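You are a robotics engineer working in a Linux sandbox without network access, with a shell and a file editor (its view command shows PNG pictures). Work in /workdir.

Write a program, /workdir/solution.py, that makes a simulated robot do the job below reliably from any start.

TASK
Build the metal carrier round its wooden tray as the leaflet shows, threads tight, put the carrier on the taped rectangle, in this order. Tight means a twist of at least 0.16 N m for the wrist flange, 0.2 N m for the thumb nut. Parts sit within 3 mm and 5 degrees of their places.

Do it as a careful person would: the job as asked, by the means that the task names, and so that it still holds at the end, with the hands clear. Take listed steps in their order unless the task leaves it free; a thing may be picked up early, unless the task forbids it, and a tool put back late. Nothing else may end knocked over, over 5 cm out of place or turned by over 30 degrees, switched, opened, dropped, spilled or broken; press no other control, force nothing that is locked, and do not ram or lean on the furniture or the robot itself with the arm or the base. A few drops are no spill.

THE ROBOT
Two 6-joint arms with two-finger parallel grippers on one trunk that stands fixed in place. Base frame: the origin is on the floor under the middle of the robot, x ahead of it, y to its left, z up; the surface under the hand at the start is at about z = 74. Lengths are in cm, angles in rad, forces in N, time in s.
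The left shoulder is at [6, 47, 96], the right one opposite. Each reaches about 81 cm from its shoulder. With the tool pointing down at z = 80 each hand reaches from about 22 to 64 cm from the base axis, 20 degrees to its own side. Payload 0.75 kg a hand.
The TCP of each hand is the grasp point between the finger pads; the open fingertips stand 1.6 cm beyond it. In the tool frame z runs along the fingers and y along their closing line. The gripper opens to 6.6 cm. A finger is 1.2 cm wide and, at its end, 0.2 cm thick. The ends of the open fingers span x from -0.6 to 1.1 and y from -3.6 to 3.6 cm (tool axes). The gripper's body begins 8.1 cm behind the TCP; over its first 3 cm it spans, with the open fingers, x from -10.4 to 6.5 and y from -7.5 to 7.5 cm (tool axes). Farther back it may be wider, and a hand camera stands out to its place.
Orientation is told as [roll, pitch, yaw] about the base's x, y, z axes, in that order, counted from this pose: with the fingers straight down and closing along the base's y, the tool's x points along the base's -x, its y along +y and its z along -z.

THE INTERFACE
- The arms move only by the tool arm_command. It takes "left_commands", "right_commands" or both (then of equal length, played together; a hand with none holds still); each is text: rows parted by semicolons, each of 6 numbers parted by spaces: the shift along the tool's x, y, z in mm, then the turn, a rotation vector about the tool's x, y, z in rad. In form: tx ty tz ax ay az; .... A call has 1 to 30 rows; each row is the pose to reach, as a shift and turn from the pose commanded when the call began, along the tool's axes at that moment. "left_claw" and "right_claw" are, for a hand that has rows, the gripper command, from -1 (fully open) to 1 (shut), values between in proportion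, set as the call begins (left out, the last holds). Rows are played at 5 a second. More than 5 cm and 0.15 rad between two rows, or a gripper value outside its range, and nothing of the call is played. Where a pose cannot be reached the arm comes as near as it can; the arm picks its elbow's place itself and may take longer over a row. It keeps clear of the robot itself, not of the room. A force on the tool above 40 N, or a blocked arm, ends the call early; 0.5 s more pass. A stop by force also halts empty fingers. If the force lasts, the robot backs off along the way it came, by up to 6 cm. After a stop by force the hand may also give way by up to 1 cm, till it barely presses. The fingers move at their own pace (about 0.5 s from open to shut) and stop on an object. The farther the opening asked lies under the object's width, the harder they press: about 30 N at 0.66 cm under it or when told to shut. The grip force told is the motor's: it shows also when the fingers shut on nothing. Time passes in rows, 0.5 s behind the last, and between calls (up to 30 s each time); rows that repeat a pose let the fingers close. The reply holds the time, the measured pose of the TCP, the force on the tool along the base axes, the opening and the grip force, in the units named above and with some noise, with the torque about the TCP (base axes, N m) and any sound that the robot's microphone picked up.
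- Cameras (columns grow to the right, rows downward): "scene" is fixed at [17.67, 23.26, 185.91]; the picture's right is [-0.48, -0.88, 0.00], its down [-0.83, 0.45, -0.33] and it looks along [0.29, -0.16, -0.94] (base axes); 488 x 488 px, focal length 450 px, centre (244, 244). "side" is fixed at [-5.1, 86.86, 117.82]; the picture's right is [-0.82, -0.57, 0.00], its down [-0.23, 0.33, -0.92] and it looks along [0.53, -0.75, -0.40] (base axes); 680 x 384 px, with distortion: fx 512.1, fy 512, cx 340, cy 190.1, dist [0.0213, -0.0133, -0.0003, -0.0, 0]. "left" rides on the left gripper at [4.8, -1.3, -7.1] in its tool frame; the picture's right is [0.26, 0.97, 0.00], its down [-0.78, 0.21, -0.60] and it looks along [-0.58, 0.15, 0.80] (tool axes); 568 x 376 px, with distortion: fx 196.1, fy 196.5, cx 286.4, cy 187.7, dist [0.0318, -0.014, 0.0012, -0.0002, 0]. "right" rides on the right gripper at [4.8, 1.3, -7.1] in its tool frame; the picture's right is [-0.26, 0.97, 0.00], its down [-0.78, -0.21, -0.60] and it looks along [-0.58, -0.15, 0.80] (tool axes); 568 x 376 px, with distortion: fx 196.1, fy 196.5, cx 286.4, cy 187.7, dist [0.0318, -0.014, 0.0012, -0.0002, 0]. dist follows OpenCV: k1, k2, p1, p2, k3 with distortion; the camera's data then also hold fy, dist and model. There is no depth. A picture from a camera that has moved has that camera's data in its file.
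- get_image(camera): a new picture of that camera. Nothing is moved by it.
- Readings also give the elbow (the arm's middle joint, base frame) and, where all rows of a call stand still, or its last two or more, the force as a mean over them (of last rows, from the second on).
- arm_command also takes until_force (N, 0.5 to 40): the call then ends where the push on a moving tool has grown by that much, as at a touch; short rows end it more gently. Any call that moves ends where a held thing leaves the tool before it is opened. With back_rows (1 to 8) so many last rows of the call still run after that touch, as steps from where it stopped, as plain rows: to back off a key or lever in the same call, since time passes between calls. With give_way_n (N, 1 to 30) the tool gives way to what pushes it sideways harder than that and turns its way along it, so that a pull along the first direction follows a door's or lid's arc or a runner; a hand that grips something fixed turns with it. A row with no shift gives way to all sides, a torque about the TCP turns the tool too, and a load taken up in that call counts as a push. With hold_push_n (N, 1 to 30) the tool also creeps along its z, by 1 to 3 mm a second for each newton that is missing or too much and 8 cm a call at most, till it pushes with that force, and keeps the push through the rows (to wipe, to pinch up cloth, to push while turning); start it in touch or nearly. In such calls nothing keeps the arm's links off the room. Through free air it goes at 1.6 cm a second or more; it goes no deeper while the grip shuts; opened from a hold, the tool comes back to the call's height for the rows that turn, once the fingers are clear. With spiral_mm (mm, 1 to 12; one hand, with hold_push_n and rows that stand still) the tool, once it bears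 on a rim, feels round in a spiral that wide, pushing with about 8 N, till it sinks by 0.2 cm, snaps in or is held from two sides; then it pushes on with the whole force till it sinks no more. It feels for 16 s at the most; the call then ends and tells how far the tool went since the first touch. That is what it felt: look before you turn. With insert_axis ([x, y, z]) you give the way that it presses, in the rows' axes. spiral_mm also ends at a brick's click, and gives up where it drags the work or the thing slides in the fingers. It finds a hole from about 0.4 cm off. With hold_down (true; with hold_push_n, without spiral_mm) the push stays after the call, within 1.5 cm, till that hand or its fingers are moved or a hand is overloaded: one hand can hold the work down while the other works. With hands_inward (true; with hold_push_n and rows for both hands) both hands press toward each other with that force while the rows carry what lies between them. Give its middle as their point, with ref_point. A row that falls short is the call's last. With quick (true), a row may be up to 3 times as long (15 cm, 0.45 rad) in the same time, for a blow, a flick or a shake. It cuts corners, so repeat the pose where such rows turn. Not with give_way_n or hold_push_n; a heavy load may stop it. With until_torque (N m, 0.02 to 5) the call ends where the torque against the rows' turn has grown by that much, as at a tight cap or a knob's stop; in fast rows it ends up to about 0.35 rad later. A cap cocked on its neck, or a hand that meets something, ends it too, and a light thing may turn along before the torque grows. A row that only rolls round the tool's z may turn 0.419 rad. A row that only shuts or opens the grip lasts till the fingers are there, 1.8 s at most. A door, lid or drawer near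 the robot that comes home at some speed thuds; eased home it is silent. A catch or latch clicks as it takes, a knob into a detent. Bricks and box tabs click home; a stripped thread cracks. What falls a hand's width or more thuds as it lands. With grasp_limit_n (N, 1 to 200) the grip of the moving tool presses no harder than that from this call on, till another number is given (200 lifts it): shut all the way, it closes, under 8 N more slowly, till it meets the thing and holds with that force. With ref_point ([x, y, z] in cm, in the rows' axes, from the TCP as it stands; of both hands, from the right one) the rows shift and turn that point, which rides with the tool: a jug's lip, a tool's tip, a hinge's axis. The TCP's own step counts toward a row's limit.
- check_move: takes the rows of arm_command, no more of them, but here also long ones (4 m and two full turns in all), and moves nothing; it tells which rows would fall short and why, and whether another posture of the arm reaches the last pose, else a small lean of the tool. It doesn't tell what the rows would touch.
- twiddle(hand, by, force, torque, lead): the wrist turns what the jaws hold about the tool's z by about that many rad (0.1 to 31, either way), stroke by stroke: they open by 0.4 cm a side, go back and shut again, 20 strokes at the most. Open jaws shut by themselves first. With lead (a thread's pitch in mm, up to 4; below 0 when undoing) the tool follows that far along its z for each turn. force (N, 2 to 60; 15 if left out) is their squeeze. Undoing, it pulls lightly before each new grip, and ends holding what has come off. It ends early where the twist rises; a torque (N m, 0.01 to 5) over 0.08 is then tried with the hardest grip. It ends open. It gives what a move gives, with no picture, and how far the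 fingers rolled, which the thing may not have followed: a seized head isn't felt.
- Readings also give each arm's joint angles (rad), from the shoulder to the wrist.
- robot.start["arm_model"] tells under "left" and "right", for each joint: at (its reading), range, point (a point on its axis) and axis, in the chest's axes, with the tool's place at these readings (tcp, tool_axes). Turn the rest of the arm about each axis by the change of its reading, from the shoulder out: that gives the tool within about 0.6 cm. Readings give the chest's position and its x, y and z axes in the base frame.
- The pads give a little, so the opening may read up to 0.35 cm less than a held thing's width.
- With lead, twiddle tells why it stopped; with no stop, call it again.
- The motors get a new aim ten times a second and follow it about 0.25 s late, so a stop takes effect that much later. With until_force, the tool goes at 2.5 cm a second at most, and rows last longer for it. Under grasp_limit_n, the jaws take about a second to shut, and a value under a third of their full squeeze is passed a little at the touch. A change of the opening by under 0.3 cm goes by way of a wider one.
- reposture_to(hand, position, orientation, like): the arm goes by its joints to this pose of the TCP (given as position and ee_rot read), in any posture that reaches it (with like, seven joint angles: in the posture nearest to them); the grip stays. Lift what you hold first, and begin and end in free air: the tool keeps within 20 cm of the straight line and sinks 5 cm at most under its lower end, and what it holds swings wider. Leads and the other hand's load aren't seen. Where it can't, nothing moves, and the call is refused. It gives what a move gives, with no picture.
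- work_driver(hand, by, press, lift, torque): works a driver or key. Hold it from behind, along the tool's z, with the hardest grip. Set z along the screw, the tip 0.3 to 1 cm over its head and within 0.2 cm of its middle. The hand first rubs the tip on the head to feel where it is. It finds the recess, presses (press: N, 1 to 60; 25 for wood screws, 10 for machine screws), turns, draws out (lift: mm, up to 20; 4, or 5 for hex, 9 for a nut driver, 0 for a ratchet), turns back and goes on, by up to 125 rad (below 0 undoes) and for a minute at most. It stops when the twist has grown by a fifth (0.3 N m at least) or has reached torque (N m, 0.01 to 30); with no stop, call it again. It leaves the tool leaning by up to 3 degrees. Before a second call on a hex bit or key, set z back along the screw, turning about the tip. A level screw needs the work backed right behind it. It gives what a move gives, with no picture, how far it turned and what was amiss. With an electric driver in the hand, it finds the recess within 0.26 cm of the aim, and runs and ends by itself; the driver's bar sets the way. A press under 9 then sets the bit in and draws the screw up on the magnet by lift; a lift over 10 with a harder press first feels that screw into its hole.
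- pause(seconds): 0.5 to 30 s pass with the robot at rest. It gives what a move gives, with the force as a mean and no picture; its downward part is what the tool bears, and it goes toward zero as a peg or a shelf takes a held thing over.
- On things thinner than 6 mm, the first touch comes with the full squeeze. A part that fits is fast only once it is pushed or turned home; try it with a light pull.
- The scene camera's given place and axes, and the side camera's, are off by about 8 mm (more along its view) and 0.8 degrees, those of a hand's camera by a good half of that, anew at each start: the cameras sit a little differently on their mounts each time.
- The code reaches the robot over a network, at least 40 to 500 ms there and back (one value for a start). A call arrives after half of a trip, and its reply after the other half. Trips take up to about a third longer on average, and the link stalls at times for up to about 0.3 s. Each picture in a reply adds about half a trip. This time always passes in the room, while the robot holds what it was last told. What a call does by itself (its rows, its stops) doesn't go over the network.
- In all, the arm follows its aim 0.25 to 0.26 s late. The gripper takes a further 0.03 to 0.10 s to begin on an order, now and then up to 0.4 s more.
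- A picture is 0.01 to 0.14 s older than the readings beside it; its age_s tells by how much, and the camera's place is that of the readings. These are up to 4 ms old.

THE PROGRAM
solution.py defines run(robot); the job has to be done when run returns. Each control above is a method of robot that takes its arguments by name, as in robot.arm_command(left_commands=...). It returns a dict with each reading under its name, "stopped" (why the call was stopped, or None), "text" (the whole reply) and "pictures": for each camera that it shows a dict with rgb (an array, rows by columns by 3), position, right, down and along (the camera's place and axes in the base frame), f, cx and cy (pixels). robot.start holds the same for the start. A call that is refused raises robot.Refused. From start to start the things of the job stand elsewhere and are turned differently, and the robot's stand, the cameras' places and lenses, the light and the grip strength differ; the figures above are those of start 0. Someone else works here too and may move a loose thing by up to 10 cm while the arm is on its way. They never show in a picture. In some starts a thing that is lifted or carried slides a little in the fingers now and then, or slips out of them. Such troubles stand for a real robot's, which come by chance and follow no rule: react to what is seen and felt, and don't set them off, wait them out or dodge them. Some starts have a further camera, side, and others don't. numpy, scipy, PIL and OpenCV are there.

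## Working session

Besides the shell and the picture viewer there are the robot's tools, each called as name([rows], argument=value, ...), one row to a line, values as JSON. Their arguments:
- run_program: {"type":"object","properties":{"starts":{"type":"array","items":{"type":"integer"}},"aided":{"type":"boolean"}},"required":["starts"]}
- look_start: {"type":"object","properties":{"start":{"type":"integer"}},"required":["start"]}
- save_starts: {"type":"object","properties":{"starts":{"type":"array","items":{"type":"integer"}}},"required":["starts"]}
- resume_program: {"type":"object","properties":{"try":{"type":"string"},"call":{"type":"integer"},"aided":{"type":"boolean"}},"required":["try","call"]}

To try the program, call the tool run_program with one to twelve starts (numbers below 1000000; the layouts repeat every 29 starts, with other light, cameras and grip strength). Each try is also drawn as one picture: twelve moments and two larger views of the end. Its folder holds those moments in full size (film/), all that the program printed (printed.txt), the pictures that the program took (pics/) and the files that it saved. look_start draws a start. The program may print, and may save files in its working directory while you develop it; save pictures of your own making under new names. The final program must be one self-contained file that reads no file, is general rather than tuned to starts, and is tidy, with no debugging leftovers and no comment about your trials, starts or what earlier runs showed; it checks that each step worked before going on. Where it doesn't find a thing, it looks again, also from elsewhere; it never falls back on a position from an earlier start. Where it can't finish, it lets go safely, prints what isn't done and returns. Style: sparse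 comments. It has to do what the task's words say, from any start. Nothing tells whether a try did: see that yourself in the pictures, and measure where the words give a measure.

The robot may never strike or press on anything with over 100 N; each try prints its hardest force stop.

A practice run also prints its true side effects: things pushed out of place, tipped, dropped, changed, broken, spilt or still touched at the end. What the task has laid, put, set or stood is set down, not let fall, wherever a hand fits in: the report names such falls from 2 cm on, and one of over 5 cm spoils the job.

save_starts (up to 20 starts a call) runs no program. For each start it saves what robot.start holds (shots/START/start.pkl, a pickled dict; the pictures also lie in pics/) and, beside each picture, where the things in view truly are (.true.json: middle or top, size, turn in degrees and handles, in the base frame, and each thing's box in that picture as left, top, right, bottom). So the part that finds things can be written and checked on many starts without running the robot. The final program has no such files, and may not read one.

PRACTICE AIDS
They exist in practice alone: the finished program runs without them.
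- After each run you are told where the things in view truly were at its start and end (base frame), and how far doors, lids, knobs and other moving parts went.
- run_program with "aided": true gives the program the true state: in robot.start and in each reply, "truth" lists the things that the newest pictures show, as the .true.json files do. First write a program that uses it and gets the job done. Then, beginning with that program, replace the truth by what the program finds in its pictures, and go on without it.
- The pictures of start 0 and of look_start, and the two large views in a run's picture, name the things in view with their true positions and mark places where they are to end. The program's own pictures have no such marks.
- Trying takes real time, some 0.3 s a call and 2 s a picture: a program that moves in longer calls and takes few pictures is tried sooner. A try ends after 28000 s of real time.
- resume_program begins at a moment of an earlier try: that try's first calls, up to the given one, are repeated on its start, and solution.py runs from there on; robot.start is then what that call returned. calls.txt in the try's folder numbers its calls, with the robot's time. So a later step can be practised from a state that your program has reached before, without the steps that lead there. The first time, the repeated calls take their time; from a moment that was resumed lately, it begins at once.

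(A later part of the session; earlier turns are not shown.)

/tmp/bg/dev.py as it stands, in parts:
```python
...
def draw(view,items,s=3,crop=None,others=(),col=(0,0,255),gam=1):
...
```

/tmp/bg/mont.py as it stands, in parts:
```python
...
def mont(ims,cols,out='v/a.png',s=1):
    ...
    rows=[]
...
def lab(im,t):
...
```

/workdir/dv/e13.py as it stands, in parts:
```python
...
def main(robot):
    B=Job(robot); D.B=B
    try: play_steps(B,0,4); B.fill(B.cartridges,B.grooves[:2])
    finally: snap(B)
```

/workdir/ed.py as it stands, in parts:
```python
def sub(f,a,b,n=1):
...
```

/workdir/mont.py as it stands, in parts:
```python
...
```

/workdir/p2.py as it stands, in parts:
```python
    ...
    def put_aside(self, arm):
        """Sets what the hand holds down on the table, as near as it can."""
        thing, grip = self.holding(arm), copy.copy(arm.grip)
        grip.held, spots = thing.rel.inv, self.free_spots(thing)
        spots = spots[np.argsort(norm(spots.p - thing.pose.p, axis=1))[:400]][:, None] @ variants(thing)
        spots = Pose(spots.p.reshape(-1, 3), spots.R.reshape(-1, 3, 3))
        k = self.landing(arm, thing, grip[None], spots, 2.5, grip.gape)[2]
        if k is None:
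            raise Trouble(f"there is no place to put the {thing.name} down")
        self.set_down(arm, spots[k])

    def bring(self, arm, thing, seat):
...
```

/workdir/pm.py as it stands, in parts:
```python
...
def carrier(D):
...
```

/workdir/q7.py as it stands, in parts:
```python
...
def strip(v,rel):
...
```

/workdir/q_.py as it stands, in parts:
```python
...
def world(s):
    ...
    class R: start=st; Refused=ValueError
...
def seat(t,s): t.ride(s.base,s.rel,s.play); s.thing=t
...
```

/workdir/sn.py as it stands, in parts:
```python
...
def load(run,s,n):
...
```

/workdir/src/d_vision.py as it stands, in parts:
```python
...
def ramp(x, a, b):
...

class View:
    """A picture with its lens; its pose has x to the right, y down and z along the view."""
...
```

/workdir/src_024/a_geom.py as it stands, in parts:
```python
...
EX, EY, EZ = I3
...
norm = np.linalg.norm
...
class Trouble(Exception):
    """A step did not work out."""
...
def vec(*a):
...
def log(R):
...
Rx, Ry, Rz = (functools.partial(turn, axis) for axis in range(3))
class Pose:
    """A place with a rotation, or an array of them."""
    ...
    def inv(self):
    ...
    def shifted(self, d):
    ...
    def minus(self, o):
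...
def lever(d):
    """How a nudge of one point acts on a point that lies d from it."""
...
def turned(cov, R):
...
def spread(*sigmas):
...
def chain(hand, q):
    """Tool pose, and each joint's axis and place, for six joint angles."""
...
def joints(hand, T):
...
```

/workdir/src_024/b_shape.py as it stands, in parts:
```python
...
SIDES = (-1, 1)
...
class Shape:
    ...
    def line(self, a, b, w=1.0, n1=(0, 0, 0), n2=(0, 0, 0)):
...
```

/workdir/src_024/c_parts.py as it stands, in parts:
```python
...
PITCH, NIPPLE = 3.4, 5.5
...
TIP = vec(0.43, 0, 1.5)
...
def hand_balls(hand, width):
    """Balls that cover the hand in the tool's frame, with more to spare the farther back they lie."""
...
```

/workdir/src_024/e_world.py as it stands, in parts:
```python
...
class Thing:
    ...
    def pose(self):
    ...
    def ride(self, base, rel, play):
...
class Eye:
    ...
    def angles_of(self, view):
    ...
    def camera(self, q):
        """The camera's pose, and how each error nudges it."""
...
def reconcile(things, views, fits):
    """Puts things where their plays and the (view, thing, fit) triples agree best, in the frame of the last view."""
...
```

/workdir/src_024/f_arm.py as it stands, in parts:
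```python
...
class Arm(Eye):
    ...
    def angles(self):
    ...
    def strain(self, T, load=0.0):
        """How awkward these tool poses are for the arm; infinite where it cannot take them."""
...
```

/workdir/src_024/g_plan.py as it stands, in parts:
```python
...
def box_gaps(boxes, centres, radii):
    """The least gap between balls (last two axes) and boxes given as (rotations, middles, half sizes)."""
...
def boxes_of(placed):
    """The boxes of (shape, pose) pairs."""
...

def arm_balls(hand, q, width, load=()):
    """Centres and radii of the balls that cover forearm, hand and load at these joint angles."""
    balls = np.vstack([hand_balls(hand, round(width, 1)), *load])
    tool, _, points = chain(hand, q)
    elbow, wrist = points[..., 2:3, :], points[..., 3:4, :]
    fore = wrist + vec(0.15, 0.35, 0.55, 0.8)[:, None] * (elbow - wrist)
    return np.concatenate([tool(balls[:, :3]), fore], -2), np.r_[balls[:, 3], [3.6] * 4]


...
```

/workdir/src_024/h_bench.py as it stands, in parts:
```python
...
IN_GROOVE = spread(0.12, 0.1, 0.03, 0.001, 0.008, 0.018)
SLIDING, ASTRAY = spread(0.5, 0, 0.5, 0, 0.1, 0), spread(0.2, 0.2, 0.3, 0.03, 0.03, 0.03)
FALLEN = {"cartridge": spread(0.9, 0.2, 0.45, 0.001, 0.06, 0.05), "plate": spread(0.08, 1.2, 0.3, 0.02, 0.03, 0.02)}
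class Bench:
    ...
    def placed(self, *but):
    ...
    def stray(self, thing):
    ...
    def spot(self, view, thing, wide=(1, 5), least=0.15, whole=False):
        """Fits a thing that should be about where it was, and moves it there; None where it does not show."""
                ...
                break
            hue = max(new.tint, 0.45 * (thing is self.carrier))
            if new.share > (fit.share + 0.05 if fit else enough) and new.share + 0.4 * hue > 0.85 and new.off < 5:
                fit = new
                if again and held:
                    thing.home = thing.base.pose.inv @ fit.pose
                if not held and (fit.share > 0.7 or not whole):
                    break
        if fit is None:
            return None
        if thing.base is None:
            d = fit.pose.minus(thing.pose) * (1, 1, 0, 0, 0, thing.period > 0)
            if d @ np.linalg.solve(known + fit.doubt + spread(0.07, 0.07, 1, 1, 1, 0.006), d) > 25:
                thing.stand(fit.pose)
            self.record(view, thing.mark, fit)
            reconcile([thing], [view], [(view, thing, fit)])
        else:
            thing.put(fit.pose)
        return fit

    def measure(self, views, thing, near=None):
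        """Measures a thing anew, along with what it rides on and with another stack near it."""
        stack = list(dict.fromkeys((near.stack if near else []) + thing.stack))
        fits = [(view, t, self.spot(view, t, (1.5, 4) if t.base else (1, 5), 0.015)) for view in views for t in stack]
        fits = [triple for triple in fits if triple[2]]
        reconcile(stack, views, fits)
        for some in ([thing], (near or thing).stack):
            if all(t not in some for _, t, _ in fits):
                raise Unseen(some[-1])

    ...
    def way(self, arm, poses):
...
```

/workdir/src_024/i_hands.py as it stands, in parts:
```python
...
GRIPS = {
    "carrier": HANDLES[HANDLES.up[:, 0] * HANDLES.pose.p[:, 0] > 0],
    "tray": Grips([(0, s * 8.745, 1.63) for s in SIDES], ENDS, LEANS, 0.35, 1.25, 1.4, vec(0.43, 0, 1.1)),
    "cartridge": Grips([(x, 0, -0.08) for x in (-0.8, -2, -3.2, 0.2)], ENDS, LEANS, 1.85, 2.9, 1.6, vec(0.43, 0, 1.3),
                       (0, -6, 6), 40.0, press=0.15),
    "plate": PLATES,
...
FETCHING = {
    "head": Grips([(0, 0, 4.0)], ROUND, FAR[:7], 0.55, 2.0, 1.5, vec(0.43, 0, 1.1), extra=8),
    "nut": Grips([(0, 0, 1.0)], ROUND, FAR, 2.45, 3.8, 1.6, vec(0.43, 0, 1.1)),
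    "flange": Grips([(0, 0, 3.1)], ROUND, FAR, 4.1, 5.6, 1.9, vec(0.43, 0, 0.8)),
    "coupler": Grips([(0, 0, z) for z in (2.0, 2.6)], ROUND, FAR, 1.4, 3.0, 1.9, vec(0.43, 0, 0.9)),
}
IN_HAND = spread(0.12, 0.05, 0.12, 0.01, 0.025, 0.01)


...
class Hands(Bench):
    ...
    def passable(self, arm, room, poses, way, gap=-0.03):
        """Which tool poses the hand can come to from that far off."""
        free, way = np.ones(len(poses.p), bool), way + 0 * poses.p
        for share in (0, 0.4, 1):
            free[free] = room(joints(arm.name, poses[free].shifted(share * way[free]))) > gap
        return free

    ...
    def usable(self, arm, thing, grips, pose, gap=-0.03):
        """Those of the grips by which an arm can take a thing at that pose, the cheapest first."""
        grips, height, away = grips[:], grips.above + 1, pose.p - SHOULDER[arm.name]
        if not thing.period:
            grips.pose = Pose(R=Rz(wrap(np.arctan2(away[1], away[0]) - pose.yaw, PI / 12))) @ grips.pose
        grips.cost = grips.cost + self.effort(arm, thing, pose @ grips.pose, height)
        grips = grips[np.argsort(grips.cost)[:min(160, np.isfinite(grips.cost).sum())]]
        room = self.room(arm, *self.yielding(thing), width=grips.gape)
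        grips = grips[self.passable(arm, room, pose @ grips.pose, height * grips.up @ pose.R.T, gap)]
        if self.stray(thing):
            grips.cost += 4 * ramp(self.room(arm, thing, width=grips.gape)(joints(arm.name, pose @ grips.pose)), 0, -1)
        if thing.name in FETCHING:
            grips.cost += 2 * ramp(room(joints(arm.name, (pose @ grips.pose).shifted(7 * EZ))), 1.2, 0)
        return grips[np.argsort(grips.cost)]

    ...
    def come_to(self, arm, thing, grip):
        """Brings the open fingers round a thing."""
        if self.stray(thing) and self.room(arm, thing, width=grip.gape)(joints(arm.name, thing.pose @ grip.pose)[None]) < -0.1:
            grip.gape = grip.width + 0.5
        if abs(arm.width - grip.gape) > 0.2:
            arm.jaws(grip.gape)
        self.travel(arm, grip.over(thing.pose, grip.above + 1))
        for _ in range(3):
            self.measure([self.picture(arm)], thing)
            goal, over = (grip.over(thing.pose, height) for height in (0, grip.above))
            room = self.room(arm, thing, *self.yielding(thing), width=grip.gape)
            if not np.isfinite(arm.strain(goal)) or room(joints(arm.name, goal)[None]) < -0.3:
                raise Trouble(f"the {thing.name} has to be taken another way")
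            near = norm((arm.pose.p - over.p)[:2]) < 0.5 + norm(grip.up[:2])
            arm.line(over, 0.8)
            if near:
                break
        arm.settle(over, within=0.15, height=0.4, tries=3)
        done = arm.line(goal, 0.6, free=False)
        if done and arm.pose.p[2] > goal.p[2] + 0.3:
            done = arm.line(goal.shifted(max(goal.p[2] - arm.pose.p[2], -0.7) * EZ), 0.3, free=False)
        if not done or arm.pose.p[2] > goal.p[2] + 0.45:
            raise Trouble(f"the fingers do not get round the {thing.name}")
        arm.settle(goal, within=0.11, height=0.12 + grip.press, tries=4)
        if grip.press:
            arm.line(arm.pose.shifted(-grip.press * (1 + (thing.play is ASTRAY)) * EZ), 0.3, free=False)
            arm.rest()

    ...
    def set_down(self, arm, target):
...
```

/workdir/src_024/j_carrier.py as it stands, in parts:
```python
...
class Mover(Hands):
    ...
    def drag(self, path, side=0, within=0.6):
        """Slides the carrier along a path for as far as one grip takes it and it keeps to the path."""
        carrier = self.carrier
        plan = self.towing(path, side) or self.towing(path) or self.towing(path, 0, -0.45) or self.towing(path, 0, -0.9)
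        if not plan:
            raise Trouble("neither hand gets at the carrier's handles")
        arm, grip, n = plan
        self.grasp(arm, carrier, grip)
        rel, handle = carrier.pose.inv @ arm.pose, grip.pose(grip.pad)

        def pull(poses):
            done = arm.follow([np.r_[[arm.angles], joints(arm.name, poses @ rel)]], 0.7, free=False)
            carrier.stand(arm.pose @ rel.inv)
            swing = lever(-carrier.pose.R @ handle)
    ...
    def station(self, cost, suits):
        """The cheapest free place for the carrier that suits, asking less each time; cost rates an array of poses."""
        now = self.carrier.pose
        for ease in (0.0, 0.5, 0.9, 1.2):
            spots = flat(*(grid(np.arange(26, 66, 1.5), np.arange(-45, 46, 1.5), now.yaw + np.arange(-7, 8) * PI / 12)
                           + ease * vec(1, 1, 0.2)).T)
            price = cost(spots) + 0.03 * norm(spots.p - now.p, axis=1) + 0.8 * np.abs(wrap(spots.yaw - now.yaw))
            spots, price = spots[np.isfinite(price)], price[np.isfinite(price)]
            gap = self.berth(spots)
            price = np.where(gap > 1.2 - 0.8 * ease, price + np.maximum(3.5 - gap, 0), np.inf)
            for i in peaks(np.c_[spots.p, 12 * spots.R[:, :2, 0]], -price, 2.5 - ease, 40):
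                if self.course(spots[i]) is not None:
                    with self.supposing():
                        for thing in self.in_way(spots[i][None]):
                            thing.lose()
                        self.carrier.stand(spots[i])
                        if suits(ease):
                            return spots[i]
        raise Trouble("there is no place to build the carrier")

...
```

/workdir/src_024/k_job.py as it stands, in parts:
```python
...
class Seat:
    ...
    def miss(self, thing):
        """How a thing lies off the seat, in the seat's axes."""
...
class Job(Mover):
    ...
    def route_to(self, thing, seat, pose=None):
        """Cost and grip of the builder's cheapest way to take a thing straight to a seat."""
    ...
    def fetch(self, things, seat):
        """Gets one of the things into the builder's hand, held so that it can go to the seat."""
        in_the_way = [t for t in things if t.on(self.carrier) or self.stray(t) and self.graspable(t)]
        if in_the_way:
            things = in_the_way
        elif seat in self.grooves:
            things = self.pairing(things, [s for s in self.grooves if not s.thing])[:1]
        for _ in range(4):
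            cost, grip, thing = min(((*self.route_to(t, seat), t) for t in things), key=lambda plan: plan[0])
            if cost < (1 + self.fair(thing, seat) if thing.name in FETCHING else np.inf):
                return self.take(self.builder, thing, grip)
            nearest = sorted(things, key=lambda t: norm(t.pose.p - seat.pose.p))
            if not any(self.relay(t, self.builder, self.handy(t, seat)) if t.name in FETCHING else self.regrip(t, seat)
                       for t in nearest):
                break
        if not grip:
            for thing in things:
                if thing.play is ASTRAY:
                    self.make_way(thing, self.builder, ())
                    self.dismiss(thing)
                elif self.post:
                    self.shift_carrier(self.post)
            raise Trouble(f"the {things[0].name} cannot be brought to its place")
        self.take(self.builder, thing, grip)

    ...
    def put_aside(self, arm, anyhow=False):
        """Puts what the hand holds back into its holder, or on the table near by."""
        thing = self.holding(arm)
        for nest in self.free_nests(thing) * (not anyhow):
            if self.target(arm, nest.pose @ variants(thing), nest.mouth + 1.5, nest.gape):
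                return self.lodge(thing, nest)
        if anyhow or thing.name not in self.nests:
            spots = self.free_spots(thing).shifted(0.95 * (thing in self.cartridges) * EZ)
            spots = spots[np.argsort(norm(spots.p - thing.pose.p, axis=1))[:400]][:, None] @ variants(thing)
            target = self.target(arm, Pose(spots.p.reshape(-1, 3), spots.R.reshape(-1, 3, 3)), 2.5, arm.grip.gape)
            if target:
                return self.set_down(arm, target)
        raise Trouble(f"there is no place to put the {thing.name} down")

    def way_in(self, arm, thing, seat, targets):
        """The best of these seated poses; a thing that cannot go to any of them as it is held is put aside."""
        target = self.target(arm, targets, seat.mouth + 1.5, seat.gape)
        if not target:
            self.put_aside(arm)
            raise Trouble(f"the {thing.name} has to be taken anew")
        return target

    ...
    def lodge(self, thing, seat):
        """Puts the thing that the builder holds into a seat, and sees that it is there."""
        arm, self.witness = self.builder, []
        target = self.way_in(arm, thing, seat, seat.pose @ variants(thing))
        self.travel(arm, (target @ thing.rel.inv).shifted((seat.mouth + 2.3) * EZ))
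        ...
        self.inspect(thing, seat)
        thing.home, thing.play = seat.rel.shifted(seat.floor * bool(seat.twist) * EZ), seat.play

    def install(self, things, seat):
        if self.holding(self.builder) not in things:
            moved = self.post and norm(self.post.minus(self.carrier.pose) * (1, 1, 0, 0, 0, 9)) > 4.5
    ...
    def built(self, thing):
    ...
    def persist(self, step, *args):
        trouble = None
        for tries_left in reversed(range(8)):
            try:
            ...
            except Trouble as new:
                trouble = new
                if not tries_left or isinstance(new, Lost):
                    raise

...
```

```bash
cd /workdir; cat > r_.py <<'E'
from sn import *
B=load(25,107,191); a=B.left
t=B.grooves[1].thing; B.grooves[1].thing=None; t.ride(B.pad,Pose((0,PITCH*(B.cartridges.index(t)-2),B.cartridges[0].home.p[2]),B.cartridges[0].home.R),IN_GROOVE)
print('pad',B.pad.pose.p,np.degrees(log(B.pad.pose.R)),'tray',B.tray_seat.miss(B.tray),'carrier',B.carrier.pose.p)
s=B.grooves[1]
for t in B.cartridges:
    if B.built(t): continue
    g=GRIPS['cartridge']; poses=t.pose@g.pose
    room=B.room(a,t,width=g.gape); ok=np.isfinite(a.strain(poses)); gp=room(joints('left',poses))
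    room2=B.room(a,t,width=s.gape-.35); P=s.pose@g.held; ok2=np.isfinite(a.strain(P)); gp2=room2(joints('left',P))
    print(t.pose.p,ok.sum(),'pick gaps',np.sort(gp[ok])[::-1][:40:5].round(2),'land',np.sort(gp2[ok2])[::-1][:40:5].round(2),B.route_to(t,s)[0], len(B.usable(a,t,g,t.pose).cost))
    u=B.usable(a,t,g,t.pose); print('   ',[(round(x.cost,1),round(x.pose(x.pad)[0],1),round(np.degrees(np.arcsin(x.held.R[2,0]))),round(room2(joints('left',s.pose@x.held)[None])[0],2)) for x in u[:8]].__repr__().replace('np.float64',''))
E
python r_.py
```

```text
pad [39.719 45.645 73.999] [ 0.028 -0.004 66.707] tray [ 0.083  0.014 -0.019 -0.     0.001  0.009] carrier [40.946 19.816 73.966]
[45.965 42.955 75.366] 168 pick gaps [0.32 0.32 0.31 0.31 0.3  0.27 0.18 0.18] land [ 0.31  0.31  0.3   0.15  0.1  -0.3  -0.43 -0.49] 0.004522266598990158 66
    [((0.0), (0.2), 0, (-0.92)), ((0.0), (0.2), 0, (-1.06)), ((0.0), (-0.8), 0, (-0.61)), ((0.0), (-0.8), 0, (-1.11)), ((0.0), (-2.0), 0, (0.18)), ((0.0), (-2.0), 0, (-0.9)), ((0.0), (-3.2), 0, (0.1)), ((0.0), (-3.2), 0, (-1.1))]
[42.842 44.3   75.367] 168 pick gaps [0.32 0.32 0.31 0.31 0.3  0.27 0.27 0.18] land [ 0.31  0.31  0.3   0.15  0.1  -0.3  -0.43 -0.49] 0.004526571689271976 73
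    [((0.0), (0.2), 0, (-0.92)), ((0.0), (0.2), 0, (-1.06)), ((0.0), (-0.8), 0, (-0.61)), ((0.0), (-0.8), 0, (-1.11)), ((0.0), (-2.0), 0, (0.18)), ((0.0), (-2.0), 0, (-0.9)), ((0.0), (-3.2), 0, (0.1)), ((0.0), (-3.2), 0, (-1.1))]
[36.596 46.989 75.37 ] 168 pick gaps [0.32 0.32 0.31 0.31 0.3  0.27 0.27 0.18] land [ 0.31  0.31  0.3   0.15  0.1  -0.3  -0.43 -0.49] 0.04446345583713543 81
    [((0.0), (-3.2), 0, (-1.1)), ((0.0), (-3.2), 0, (0.1)), ((0.0), (-2.0), 0, (-0.9)), ((0.1), (-2.0), 0, (0.18)), ((0.1), (-0.8), 0, (-1.11)), ((0.1), (-0.8), 0, (-0.61)), ((0.1), (0.2), 0, (-1.06)), ((0.1), (0.2), 0, (-0.92))]
[33.473 48.333 75.371] 159 pick gaps [0.32 0.32 0.31 0.31 0.3  0.27 0.27 0.18] land [ 0.31  0.31  0.3   0.15  0.1  -0.3  -0.43 -0.49] 0.13572310840039825 73
    [((0.1), (-3.2), 0, (-1.1)), ((0.1), (-3.2), 0, (0.1)), ((0.1), (-2.0), 0, (-0.9)), ((0.2), (-2.0), 0, (0.18)), ((0.2), (-3.2), 15, (-1.17)), ((0.2), (-0.8), 0, (-1.11)), ((0.2), (-2.0), 15, (-1.09)), ((0.2), (-0.8), 15, (-1.06))]
```

```bash
cd /workdir; grep -h "coupler sh" runs/021_start*/log.txt | grep -o "sh[0-9.]* ti[0-9.]* pa[0-9.]*" | awk '{print substr($1,3,3)}' | sort | uniq -c | tr '\n' ';'; echo; sed -n '83,102p' src/h_bench.py; grep -n "class Trouble" -B1 -A16 src/*.py | cut -d- -f3- ; sed -n '14,20p;36,43p' src/h_bench.py; grep -n "def coupler_shape" -A14 src/c_parts.py | cut -d- -f2-; sed -n '/^class View/,/def project/p' src/d_vision.py
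```

```text
      1 0.0;      1 0.3;      1 0.4;      5 0.5;      8 0.6;     30 0.7;    140 0.8;    153 0.9;      1 1.0;
    def fit(self, view, thing, pose, cov, whole=False):
        """Fits a thing near a pose with that covariance; whole takes in what rides on it."""
        cam, J = view.eye.camera(view.q)
        riders = [t for t in self.things if t.base is thing]
        shape = thing.shape
        if whole and riders:
            shape = Shape().add(shape, Pose())
            shape.spots = thing.shape.spots
            for t in riders:
                shape.add(t.shape, t.rel)
        J = lever(pose.p - cam.p) @ J
        if thing.base is view.eye:
            J[:, :6] = 0
        doubt = 2 * J @ view.eye.cov @ J.T + spread(0.03, 0.03, 0.05, 0.002, 0.002, 0.002)
        others = self.screens(view, cam, pose, thing.radius, thing, *riders)
        others += [(t.shape, cam.inv @ pose @ t.rel, 0.06) for t in riders if not whole]
        fit = Fit(view, shape, cam.inv @ pose, turned(cov + doubt, cam.R.T), others)
        fit.pose, fit.doubt = cam @ fit.rel, doubt
        return fit


src/a_geom.py:24:class Trouble(Exception):
    """A step did not work out."""


class Lost(Trouble):
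    """There is no use in trying again."""


class Unseen(Trouble):
    def __init__(self, thing):
        super().__init__(f"the {thing.name} is not where it should be")
        self.thing = thing


# ---------------------------------------------------------------- geometry

def vec(*a):
    def __init__(self, robot):
        self.robot, self.sightings, self.mistakes = robot, [], []
        self.left, self.right = self.arms = [Arm(robot, name) for name in SHOULDER]
        self.scene = Eye("scene", View(robot.start["pictures"]["scene"]).told)
        self.things, self.stand, self.table = [], stand_shape(), np.zeros((0, 2))
        self.parked, self.carrying = set(), None

        self.cartridges = make("cartridge", cartridge_shape(), 2 * PI, 5, 0.6)
        self.plates = make("plate", plate_shape(), PI, 2, 1.6)
        for i, cartridge in enumerate(self.cartridges):
            cartridge.ride(self.pad, Pose((0, PITCH * (i - 2), 1.37)), IN_GROOVE)
        for side, plate in zip(SIDES, self.plates):
            plate.ride(self.rack, Pose((2.5 * side, 0, 1)), spread(0.05, 0.25, 0.03, 0.003, 0.02, 0.01))
        self.nooks = [(t.name, t.base, t.rel) for t in self.cartridges + self.plates]

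183:def coupler_shape(r=0.77, z=2.9, sleeve=1.25, neck=0.67, collar=0.75, under=2.42, hole=0.32, bore=0.48):
    S = round_shape(r, z, BLUE)
    S.post(0, (0, sleeve), r, 0.6, ends=(0.6, 0.3))
    S.post(0, (sleeve, under), neck, 0.6, ends=(0, 0))
    S.post(0, (under, z), collar, ends=(1, 1))
    S.ring((0, 0, z), hole)
    S.ring((0, 0, 0), bore)
    return S


def tape_shape(x=16.5, y=12.5, band=1.2):
    S = Shape()
    S.loop(oblong(x, y, 0))
    S.loop(oblong(x - band, y - band, 0))
    corners = oblong(x - band / 2, y - band / 2, 0)
class View:
    """A picture with its lens; its pose has x to the right, y down and z along the view."""

    def __init__(self, pic):
        self.rgb = np.asarray(pic["rgb"])
        u, _, vt = np.linalg.svd(np.c_[pic["right"], pic["down"], pic["along"]])
        self.told = self.pose = Pose(pic["position"], u @ vt)
        self.f = vec(pic["f"], pic.get("fy", pic["f"]))
        self.c = vec(pic["cx"], pic["cy"]) - 0.5
        self.dist = np.array(pic.get("dist", np.zeros(5)), float)
        self.size = vec(*self.rgb.shape[1::-1])
        self.smooth = cv2.GaussianBlur(self.rgb.astype(np.float32), (0, 0), 0.7)
        r, g, b = cv2.split(self.smooth)
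        total = r + g + b + 40
        self.feat = cv2.merge([np.sqrt(total / 3) / 5, 4 * (2 * g - r - b) / total, 2.5 * (r - b) / total])
        self.maps = {}

    def project(self, P):
```

```bash
cd /workdir; cat > p_.py <<'E'
from ed import *
# swivel hypotheses
sub('src/h_bench.py','''        if fit is None:
            return None
        if thing.base is None:
            d = fit''','''        if held and thing.side and view.eye is thing.base:
            fit = self.swivelled(view, thing, fit)
        if fit is None:
            return None
        if thing.base is None:
            d = fit''')
sub('src/h_bench.py','''    def measure(self, views, thing, near=None):''','''    def swivelled(self, view, thing, fit):
        """The fit of a held round part, or a clearly better one for which it has swung about the closing line."""
        arm, least = thing.base, fit.share + 0.06 if fit else 0.65
        pivot = arm.pose @ Pose(arm.grip.pad)
        swing = lever(thing.pose.p - pivot.p)
        cov = swing @ turned(SLIDING + 2 * IN_HAND, pivot.R) @ swing.T
        for angle in np.outer(SIDES, (0.25, 0.5, 0.8, 1.1)).ravel() if least < 0.86 else ():
            new = self.fit(view, thing, pivot @ Pose(R=Ry(angle)) @ pivot.inv @ thing.pose, cov)
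            if new.part > 0.3 and new.share > least and new.off < 4:
                fit, least, thing.home = new, new.share, arm.pose.inv @ new.pose
        return fit

    def measure(self, views, thing, near=None):''')
sub('src/i_hands.py','IN_HAND = spread(0.12, 0.05, 0.12, 0.01, 0.025, 0.01)\n','')
sub('src/h_bench.py','SLIDING, ASTRAY =','IN_HAND = spread(0.12, 0.05, 0.12, 0.01, 0.025, 0.01)\nSLIDING, ASTRAY =')
E
python p_.py; cat > r_.py <<'E'
from q_ import *
import os
def test(use):
    B=world(101); a=B.left; t=B.couplers[0]; g=GRIPS['coupler'][0]; a.grip=g; a.width=1.43; a.cov=a.cov*.05
    for o in B.things: o.mark=None if o is not t else o.mark; 
    for o in B.things:
        if o is not t: o.base=None
    t.ride(a,g.held.inv,IN_HAND); ims=[]
    if not use: B.swivelled=lambda v,t,f:f
    for n in (839,841,843,857,859,867,869,871,888,891,893,895,897):
        j=json.load(open(f'runs/024_start101/pics/{n}_left.json')); j['rgb']=cv2.imread(f'runs/024_start101/pics/{n}_left.png')[:,:,::-1].copy()
        v=View(j); v.eye=a; v.q=a.angles_of(v); v.pose=a.camera(v.q)[0]
        t0=time.time(); f=B.spot(v,t,(1.5,4),.015)
        if f: reconcile([t],[v],[(v,t,f)])
        print(n,f and round(f.share,2),'tilt %.0f'%np.degrees(np.arctan2(t.rel.R[0,2],-t.rel.R[2,2])),t.rel.p.round(2),'%.1fs'%(time.time()-t0),end=' | ')
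        ims.append(lab(draw(v,[(t.shape,v.pose.inv@t.pose)],2,(235,120,345,260)),n))
    print(); return ims
mont(test(0)[5:]+test(1)[5:],8,'v/a.png')
E
sed -n '65,69p' src/h_bench.py; python r_.py
```

```text
    def picture(self, eye):
        view = View(self.robot.get_image(camera=eye.name)["pictures"][eye.name])
        view.eye, view.q = eye, eye.angles_of(view)
        return view
839 0.88 tilt -2 [0.15 0.02 1.85] 0.2s | 841 0.89 tilt -1 [0.21 0.02 1.74] 0.2s | 843 0.9 tilt -2 [0.23 0.03 1.71] 0.2s | 857 0.84 tilt -5 [0.21 0.02 1.4 ] 0.1s | 859 0.88 tilt -6 [0.29 0.01 1.33] 0.1s | 867 0.88 tilt 12 [ 0.94 -0.1   0.56] 0.1s | 869 0.89 tilt 12 [ 0.99 -0.12  0.46] 0.2s | 871 0.87 tilt 12 [ 0.98 -0.13  0.46] 0.2s | 888 None tilt 12 [ 0.98 -0.13  0.46] 0.2s | 891 0.57 tilt -2 [ 0.27 -0.06 -0.18] 0.2s | 893 0.9 tilt -21 [ 0.34 -0.   -0.01] 0.2s | 895 0.92 tilt -21 [ 0.35 -0.   -0.02] 0.2s | 897 0.92 tilt -22 [ 0.35 -0.01 -0.02] 0.2s | 
839 0.88 tilt -2 [0.15 0.02 1.85] 0.2s | 841 0.89 tilt -1 [0.21 0.02 1.74] 0.1s | 843 0.9 tilt -2 [0.23 0.03 1.71] 0.1s | 857 0.84 tilt -5 [0.21 0.02 1.4 ] 0.1s | 859 0.88 tilt -6 [0.29 0.01 1.33] 0.1s | 867 0.88 tilt 12 [ 0.94 -0.1   0.56] 0.1s | 869 0.89 tilt 12 [ 0.99 -0.12  0.46] 0.2s | 871 0.87 tilt 12 [ 0.98 -0.13  0.46] 0.2s | 888 0.88 tilt -22 [ 0.46 -0.02 -0.1 ] 0.7s | 891 0.92 tilt -22 [ 0.38 -0.02 -0.04] 0.2s | 893 0.9 tilt -22 [ 0.36 -0.01 -0.03] 0.2s | 895 0.92 tilt -21 [ 0.36 -0.01 -0.03] 0.2s | 897 0.92 tilt -22 [ 0.35 -0.01 -0.02] 0.2s | 
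```

View /workdir/v/a.png

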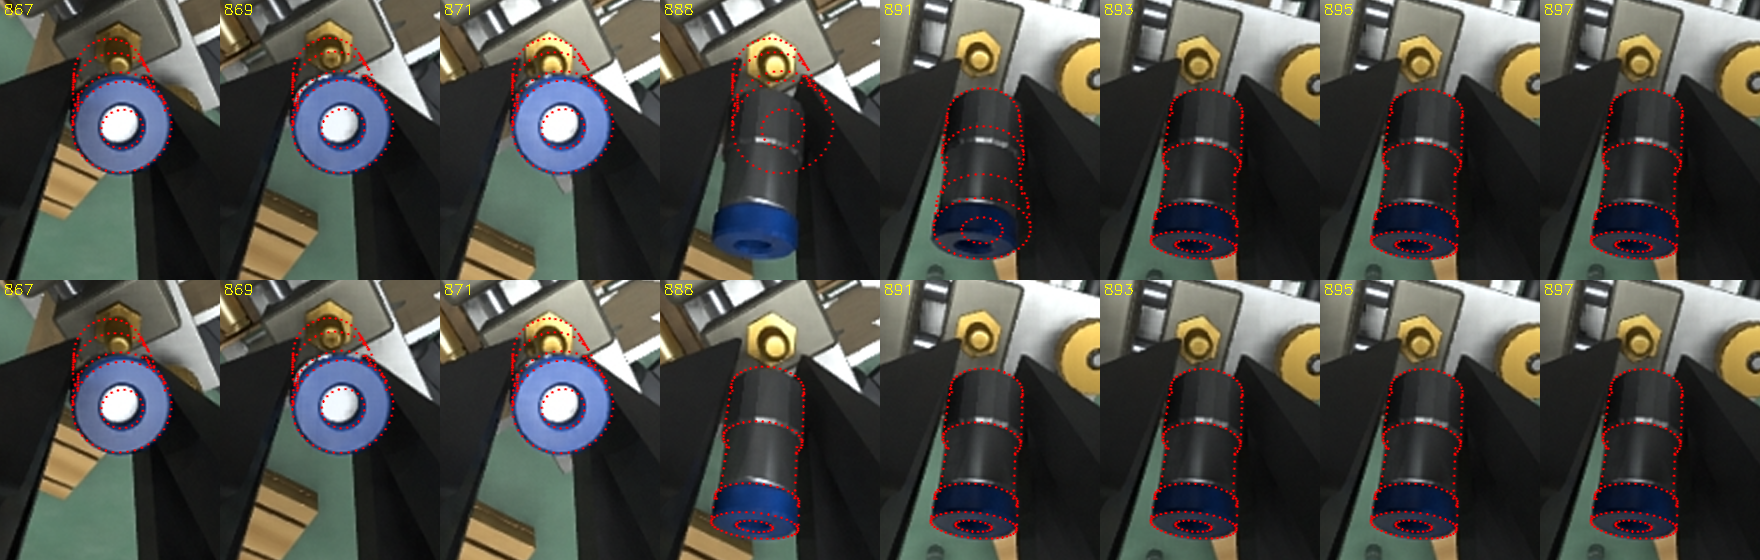

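```bash
cd /workdir; for f in runs/02[01]_start*/log.txt; do awk '/\* take/{n=0;s=""} /  lower /{n++; s=s substr($5,1,1)} /\* click/{s=s "c" substr($6,1,1)} /\* installed (coupler|nut|flange)/{if(n>1)printf "%s %s %s; ",FILENAME,$6,s; else k++} END{printf "(%d) ",k}' $f | sed 's/runs.//; s/.log.txt//'; done; echo; grep -h -A12 "lower" runs/021_start*/log.txt | grep -B3 "\* click" | grep -v "fit pic\|settle\|^--" | cut -c1-150 | head -24; python - <<'E'
import cv2,glob
from mont import *
mont([lab(cv2.resize(cv2.imread(f'/workdir/runs/024_start101/pics/{n}_left.png')[105:225,235:345],None,fx=3,fy=3,interpolation=cv2.INTER_CUBIC),n) for n in (839,841,843,857,859)],5,'/workdir/v/a.png')
E
```

```text
(5) (0) (0) (5) (5) (5) (0) 020_start80 flange FT; (4) 020_start85 nut FT; runs/020_start85/log.txt flange FFT; (3) 020_start91 flange FFT; (4) 020_start96 coupler FFTcT; (4) 020_start97 nut TT; runs/020_start97/log.txt flange FFFFFT; runs/020_start97/log.txt coupler FFTcFTcT; (2) 021_start2 nut TT; runs/021_start2/log.txt flange FT; (3) 021_start41 flange FT; runs/021_start41/log.txt coupler TcFTcT; (3) (5) (5) 021_start49 nut TT; runs/021_start49/log.txt nut TT; (3) (0) (5) (5) (5) 021_start73 flange FFT; (4) (5) (5) 
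[969 1762s p222]   <arm_command> heard: snap | stops so far: 1, the hardest at 40 N
[970 1763s p222]   <arm_command> stops so far: 1, the hardest at 40 N
[971 1764s p222]   <arm_command> stops so far: 1, the hardest at 40 N
[971 1764s p222] * click True w2.60 F[-3.  2.  1.] T[-5.48  0.02 20.1 ] y-96 t0
[1050 1895s p236]   <arm_command> heard: snap | stops so far: 1, the hardest at 40 N
[1051 1896s p236]   <arm_command> stops so far: 1, the hardest at 40 N
[1052 1898s p236]   <arm_command> stops so far: 1, the hardest at 40 N
[1052 1898s p236] * click True w2.62 F[-1. -0.  3.] T[ 5.57 -0.11 20.1 ] y-24 t0
[932 1632s p225]   lower True calls 1 [0.12 0.01 0.21|-0.0 -0.1 -0.0] w1.48 F[-0. -2.  6.] T[-5.45  0.1  20.5 ] y-109 t2
[933 1633s p225]   <arm_command> heard: snap
[935 1636s p225] * click True w2.59 F[ 0. -1.  5.] T[-5.32  0.04 20.1 ] y-109 t0
[985 1724s p235]   lower True calls 1 [0.01 0.10 0.63|0.4 -0.2 0.0] w1.48 F[  9. -13.   4.] T[ 5.28  0.04 21.2 ] y5 t3
[988 1728s p235] * click False w1.38 F[-3.  2. 18.] T[ 5.06  0.06 20.4 ] y23 t24
[994 1736s p236]   dipped [-0.04 0.03 0.56|-0.2 -0.5 -0.0] w1.37 F[-7. 10. -2.] T[ 5.51  0.02 21.4 ] y22 t12
[995 1737s p236]   lower True calls 1 [-0.01 0.10 0.45|0.2 -0.0 0.0] w1.37 F[ 2. -2.  8.] T[ 5.6   0.06 21.3 ] y22 t11
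[998 1740s p236]   <arm_command> heard: snap
[1000 1743s p236] * click True w2.62 F[-3.  4.  1.] T[ 5.6   0.06 20.1 ] y22 t0
[752 1537s p174]   lower True calls 1 [0.05 0.10 0.15|0.2 -0.1 0.0] w1.35 F[11. -8.  1.] T[-5.51 -0.03 20.4 ] y-156 t2
[753 1538s p174]   <arm_command> heard: snap
[755 1541s p174] * click True w2.60 F[ 0. -0.  4.] T[-5.42  0.02 20.1 ] y-156 t0
[792 1615s p183]   lower True calls 1 [0.01 0.08 0.34|0.3 -0.3 -0.0] w1.40 F[ 10. -12.   1.] T[ 5.54 -0.12 20.6 ] y125 t2
[793 1616s p183]   <arm_command> heard: snap
[795 1619s p183] * click True w2.62 F[-1. -0.  4.] T[ 5.63 -0.08 20.1 ] y125 t0
[798 1632s p186]   lower True calls 1 [-0.02 -0.05 0.25|0.3 -0.1 0.0] w1.41 F[12. -8.  1.] T[-5.54  0.05 20.4 ] y-4 t3
```

View /workdir/v/a.png

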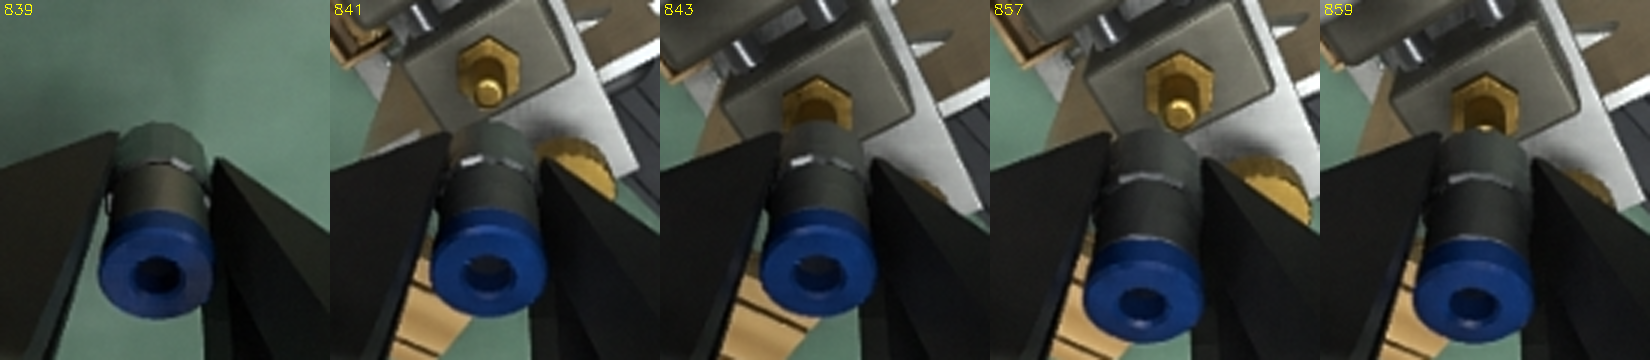

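```bash
cd /workdir; grep -n "^class Mark" -A9 src/e_world.py | cut -d- -f2-; cat > p_.py <<'E'
from ed import *
sub('src/a_geom.py','''class Unseen(Trouble):''','''class Stuck(Trouble):
    """No way is found that keeps clear of everything."""


class Unseen(Trouble):''')
sub('src/h_bench.py','self.parked, self.carrying = set(), None','self.parked, self.carrying, self.leeway, self.blocked = set(), None, 0.0, []')
sub('src/g_plan.py','''def arm_balls(hand, q, width, load=()):
    """Centres and radii of the balls that cover forearm, hand and load at these joint angles."""
    balls = np.vstack([hand_balls(hand, round(width, 1)), *load])
    tool, _, points = chain(hand, q)
    elbow, wrist = points[..., 2:3, :], points[..., 3:4, :]
    fore = wrist + vec(0.15, 0.35, 0.55, 0.8)[:, None] * (elbow - wrist)
    return np.concatenate([tool(balls[:, :3]), fore], -2), np.r_[balls[:, 3], [3.6] * 4]
''','''def forearm(points):
    """Centres and radii of the balls that cover the forearm, given the points of the joints."""
    elbow, wrist = points[..., 2:3, :], points[..., 3:4, :]
    return wrist + np.linspace(0.15, 0.8, 6)[:, None] * (elbow - wrist), np.full(6, 3.6)


def arm_balls(hand, q, width, load=()):
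    """Centres and radii of the balls that cover forearm, hand and load at these joint angles."""
    balls = np.vstack([hand_balls(hand, round(width, 1)), *load])
    tool, _, points = chain(hand, q)
    centres, radii = forearm(points)
    return np.concatenate([tool(balls[:, :3]), centres], -2), np.r_[balls[:, 3], radii]
''')
sub('src/i_hands.py','''poses[free].shifted(share * way[free]))) > gap''','''poses[free].shifted(share * way[free]))) > gap - self.leeway''')
sub('src/i_hands.py','''        if self.stray(thing):
            grips.cost += 4 * ramp(self.room(arm, thing, width=grips.gape)(joints(arm.name, pose @ grips.pose)), 0, -1)
        if thing.name in FETCHING:
            grips.cost += 2 * ramp(room(joints(arm.name, (pose @ grips.pose).shifted(7 * EZ))), 1.2, 0)
''','''        poses = pose @ grips.pose
        if self.stray(thing):
            grips.cost += 4 * ramp(self.room(arm, thing, width=grips.gape)(joints(arm.name, poses)), 0, -1)
        if thing.name in FETCHING and len(poses.p):
            boxes = boxes_of((t.shape, t.pose) for t in self.placed(thing, *self.arms))
            grips.cost += 10 * ramp(box_gaps(boxes, *forearm(chain(arm.name, joints(arm.name, poses))[2])), 3, 1)
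            grips.cost += 2 * ramp(room(joints(arm.name, poses.shifted(7 * EZ))), 1.2, 0)
        failures = sum(norm(poses.minus(goal) * (1, 1, 1, 6, 6, 6), axis=1) < 2.5 for by, goal in self.blocked if by is arm)
        grips.cost += 8 * np.maximum(failures - 1, 0)
''')
sub('src/i_hands.py','''goal)[None]) < -0.3:''','''goal)[None]) < -0.3 - self.leeway:''')
sub('src/i_hands.py','''            raise Trouble(f"the fingers do not get round''','''            self.blocked.append((arm, goal))
            raise Trouble(f"the fingers do not get round''')
sub('src/j_carrier.py','''raise Trouble("neither hand gets''','''raise Stuck("neither hand gets''')
sub('src/j_carrier.py','''raise Trouble("there is no place to build''','''raise Stuck("there is no place to build''')
sub('src/k_job.py','''raise Trouble(f"the {things[0].name} cannot be brought''','''raise Stuck(f"the {things[0].name} cannot be brought''')
sub('src/k_job.py','''            target = self.target(arm, Pose(spots.p.reshape(-1, 3), spots.R.reshape(-1, 3, 3)), 2.5, arm.grip.gape)
            if target:
                return self.set_down(arm, target)
        raise Trouble(f"there is no place''','''            spots = Pose(spots.p.reshape(-1, 3), spots.R.reshape(-1, 3, 3))
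            for short in (0, 0.4, 0.8, 1.2, 1.6):  # the fingertips may stand out beyond it
                target = self.target(arm, spots.shifted(short * EZ), 2.5, arm.grip.gape)
                if target:
                    return self.set_down(arm, target)
        raise Stuck(f"there is no place''')
sub('src/k_job.py','''        target = self.target(arm, targets, seat.mouth + 1.5, seat.gape)
        if not target:''','''        target = self.target(arm, targets, seat.mouth + 1.5, seat.gape)
        if not target or seat in self.nipples and thing.rel.p[2] < TIP[2] - 0.2:''')
sub('src/k_job.py','''        thing.home, thing.play = seat.rel.shifted(seat.floor * bool(seat.twist) * EZ), seat.play
''','''        thing.home, thing.play = seat.rel.shifted(seat.floor * bool(seat.twist) * EZ), seat.play
        if thing in self.cartridges:
            thing.rel = thing.home
''')
sub('src/k_job.py','''        trouble = None
        for tries_left''','''        """Tries a step again and again, giving up some of the room to spare where no way is found."""
        trouble, self.leeway, self.blocked = None, 0.0, []
        for tries_left''')
sub('src/k_job.py','''                trouble = new
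''','''                trouble, self.leeway = new, min(self.leeway + 0.15 * isinstance(new, Stuck), 0.5)
''')
E
python p_.py; grep -n "^def ramp" -A3 src/*.py; cp dry_all.txt dry_all_024.txt; (timeout 500 python dry.py > dry_all.txt; grep -c . dry_all.txt; grep "FAIL\|!" dry_all.txt | cut -c1-600)
```

```text
5:class Mark:
    """Where a thing stands on the table, for as long as nothing moves it."""
    LOOSE = spread(3, 3, 0.01, 0.001, 0.001, 0.3)

    def __init__(self, pose, shift=0.3, turn=0.03):
        self.first = self.pose = flat(*pose.p[:2], pose.yaw)
        self.cov = spread(shift, shift, 0.01, 0.001, 0.001, turn)


class Thing:
src/d_vision.py:10:def ramp(x, a, b):
src/d_vision.py-11-    return np.clip((x - a) / (b - a), 0, 1)
src/d_vision.py-12-
src/d_vision.py-13-
29
```

```bash
cd /workdir; python - <<'E'
import re
def rd(f): return {int(l.split()[0]):l.strip() for l in open(f) if l[0].isdigit()}
a,b=rd('dry_all_024.txt'),rd('dry_all.txt')
def key(l): return [re.sub(r'[/(s].*','',w) for w in l.split()[7:] if ':' in w]
for s in sorted(b):
    hi=[w for w in b[s].split()[7:] if ':' in w and float(w[w.rindex('(')+1:-1])>=5]
    if key(a[s])!=key(b[s]): print(s,'cpu',a[s].split()[2],b[s].split()[2],' '.join(w for w in b[s].split()[7:] if 'cart' not in w))
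    elif hi: print(s,'same',hi)
E
(timeout 500 python dry.py 1000-1029 > dry_syn3.txt; grep -c . dry_syn3.txt; grep "FAIL\|!" dry_syn3.txt | cut -c1-500;  grep "FAIL\|!" dry_syn2.txt dry_syn.txt | cut -c1-100)
```

```text
0 cpu 10 13 | L:tray/45(1) | L:coup/15(0) L:nut/-15(0) L:nut/25(1) L:carr/-30(2) | S2(45,26,-87) | L:plat/15(2) L:plat/15s-12e2(9) | R:head/-30(1) L:head/-15(0) | L:nut(0) L:nut(0) | L:flan(4) | L:coup(0) L:coup/41(3) L:coup(0) | R:carr/-15(3) |
1 cpu 9 11 | L:tray/15(0) | L:flan/25(0) L:coup(0) L:carr/-15(1) L:coup/35(1) | S2(44,23,65) | L:plat/30(3) L:plat/-30s-18e2(11) | R:head/15(0) L:head/-15(0) | R:nut/-15(0) L:nut(0) R:nut/15(0) L:nut(0) | L:flan(0) | L:coup(0) L:coup(0) | R:carr(1) |
2 same ['R:coup/-54(5)']
4 cpu 9 11 | L:tray(0) | L:nut/-30(1) L:carr(1) | S2(44,26,-91) | L:plat/15(1) L:plat/45(5) | L:head/15(0) | L:nut(0) R:nut/-15(0) L:nut(0) | L:flan/35(1) L:flan(0) | L:coup(2) R:coup/-30(1) L:coup(0) | R:carr(5) |
5 cpu 8 10 | L:tray/45(1) | L:flan(0) L:coup/35(2) L:carr/-30(2) | S2(47,24,-114) | L:plat(1) L:plats-12e2(8) | R:head/35(9) L:head/-15(1) | L:nut(1) R:nut/25(0) L:nut(0) | L:flan(0) | L:coup(0) L:coup/25(1) L:coup(0) | R:carr(2) |
6 same ['L:head/-45(9)', 'L:coup(5)']
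7 cpu 13 15 | L:tray/30(1) | L:flan/-15(0) L:coup/41(3) R:carr(1) | S2(40,15,37) | L:plat(1) L:plat/-15(2) | R:head/45(6) L:head/45(5) | L:nut(2) R:nut(0) L:nut(1) | L:flan(0) | L:coup(0) L:coup/35(2) L:coup(0) | R:carr/30(2) |
8 cpu 13 15 | L:tray/-30(2) | L:carr(1) | S2(39,18,74) | L:plat(2) L:plats12e2(9) | R:head(0) L:head/-15(0) | R:nut/35(2) L:nut(0) R:nut(0) L:nut(0) | L:flan(1) | L:coup/-30(1) L:coup(0) R:coup/25(0) L:coup(0) | R:carr/15(1) |
9 cpu 34 42 | L:tray/-45(2) | R:head/-30(1) L:coup/-48(4) L:head(0) R:carr(1) | S2(46,13,-133) | L:plat/-15(1) L:plat/-30(4) | L:head(0) | L:nut/15(0) L:nut(0) R:nut(0) L:nut/25(1) L:nut(0) | L:flan/35(2) L:flan(0) | L:coup(0) R:coup/41(2) L:coup(5) | R:carr(1) |
11 cpu 12 23 | L:tray/15(1) | L:nut/35(2) R:carr/30(1) | S2(34,11,-119) | L:plat/15(1) L:plat/30(2) | R:head(0) L:head/-45(4) | L:nut(0) R:nut/35(1) L:nut(2) | L:flan/41(2) L:flan(0) | L:coup/35(2) L:coup(0) R:coup/35(2) L:coup(2) | R:carr/30(2) |
13 cpu 10 22 | L:tray/30(1) | L:flan/-30(1) R:carr(1) | S2(39,14,45) | L:plat(1) L:plat/-15(2) | R:head/15(0) L:head/45(7) L:head(0) | R:nut(0) L:nut(2) R:nut(0) L:nut(2) | L:flan(0) | L:coup/25(1) L:coup(0) L:coup/-48(3) L:coup(0) | R:carr/30(2) |
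15 same ['L:head/45(13)']
16 cpu 15 17 | L:tray/30(2) | R:carr/15(1) | S2(37,17,-107) | L:plat(1) L:plat(1) | R:head/15(3) L:head/30(1) | R:nut/41(2) L:nut(0) R:nut(0) L:nut(0) | L:flan/25(1) L:flan(0) | L:coup/35(1) L:coup(0) R:coup/-30(1) L:coup(2) | R:carr/30(2) |
17 cpu 16 16 | L:tray(0) | L:flan/41(3) L:nut(0) L:coup/-30(1) L:carr/-15(2) | S2(46,24,65) | L:plat/30(2) L:plat/-30s12e2(9) | R:head/25(8) L:head/-15(0) | L:nut(0) R:nut/-15(0) L:nut(0) | L:flan(0) | L:coup(0) L:coup/-15(8) L:coup(0) | R:carr(2) |
18 same ['L:head/-30(6)']
19 cpu 20 30 | L:flan/-15(0) L:nut/-30(1) R:nut/-30(1) R:coup/-15(0) R:carr/15(1) | L:tray/30(1) | L:plat/30s-12e2(9) | R:head/48(13) L:coup(0) L:coup/-30(1) L:head(0) R:carr/15(2) | S2(39,9,37) | L:plat/-30(3) L:plat/30s-12e2(10) | L:head(0) | L:nut(0) R:nut/-30(1) L:nut/-30(1) L:nut(0) | L:flan(0) | L:coup(0) L:coup(0) | R:carr/30(3) |
20 cpu 16 15 | L:tray/15(0) | L:coup/-40(2) L:nut(0) L:carr(1) | S2(41,20,-104) | L:plat/15(1) L:plat/30(2) | R:head/-45(13) L:head/-30(1) | L:nut(0) R:nut/-15(0) L:nut(0) | L:flan/-30(2) L:flan(0) | L:coup(0) L:coup/25(0) L:coup(0) | R:carr/15(1) |
21 cpu 32 34 | L:nut/-30(1) R:carr/-30(3) | L:tray/-30(1) | R:head/-30(1) L:head(0) L:flan/41(2) R:carr(1) | S2(39,9,-137) | L:plat/-15(1) L:plat/-30(2) | L:head(0) | L:nut(0) R:nut/-15(0) L:nut/-15(1) L:nut(0) | L:flan(0) | L:coup/-48(3) L:coup(0) L:coup/35(2) L:coup(0) | R:carr/30(2) |
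22 cpu 12 12 | L:tray(0) | L:coup/41(2) L:carr(1) | S2(42,24,86) | L:plat/30(2) L:plat/30s-12e2(10) | R:head/-30(1) L:head/-15(0) | R:nut/15(0) L:nut(0) R:nut/-15(0) L:nut(0) | L:flan/25(1) L:flan(0) | L:coup(0) L:coup/35(1) L:coup(0) | R:carr(1) |
23 cpu 12 17 | L:tray/15(0) | L:plat/45s-18e2(12) | R:carr/15(1) | S2(40,15,-117) | L:plat/30(4) L:plat/30s-18e2(11) | R:head(0) L:head/-30(2) | R:nut(0) L:nut(2) R:nut(0) L:nut(2) | R:flan/-30(1) L:flan(1) | L:coup/-15(0) L:coup(0) R:coup/35(1) L:coup(1) | R:carr/15(2) |
24 cpu 29 30 | L:tray/30(2) | L:coup/35(2) L:nut/-15(0) R:carr/15(1) | S2(40,13,-132) | L:plat/-15(1) L:plat/45(4) | R:head/30(1) L:head/45(6) | L:nut(0) R:nut/-15(0) L:nut(1) | R:flan/-40(2) L:flan/-15(0) L:flan(0) | L:coup/15(0) L:coup(0) L:coup/41(2) L:coup(0) | R:carr/30(2) |
25 same ['L:head/-30(5)']
26 cpu 11 12 | L:tray/30(1) | L:nut/-48(4) L:coup(0) R:carr/15(1) | S2(37,14,-133) | L:plat(1) L:plat(1) | R:head(0) L:head/-30(1) | L:nut(0) R:nut/15(0) L:nut(1) | L:flan(2) | L:coup(0) L:coup/25(0) L:coup(0) | R:carr/30(2) |
30
dry_syn2.txt:1083 cpu 33 t 1179 maxs 58.2 | L:tray/30(2) | L:coup/-15(0) R:carr/15(1) | S2(39,11,-11
```

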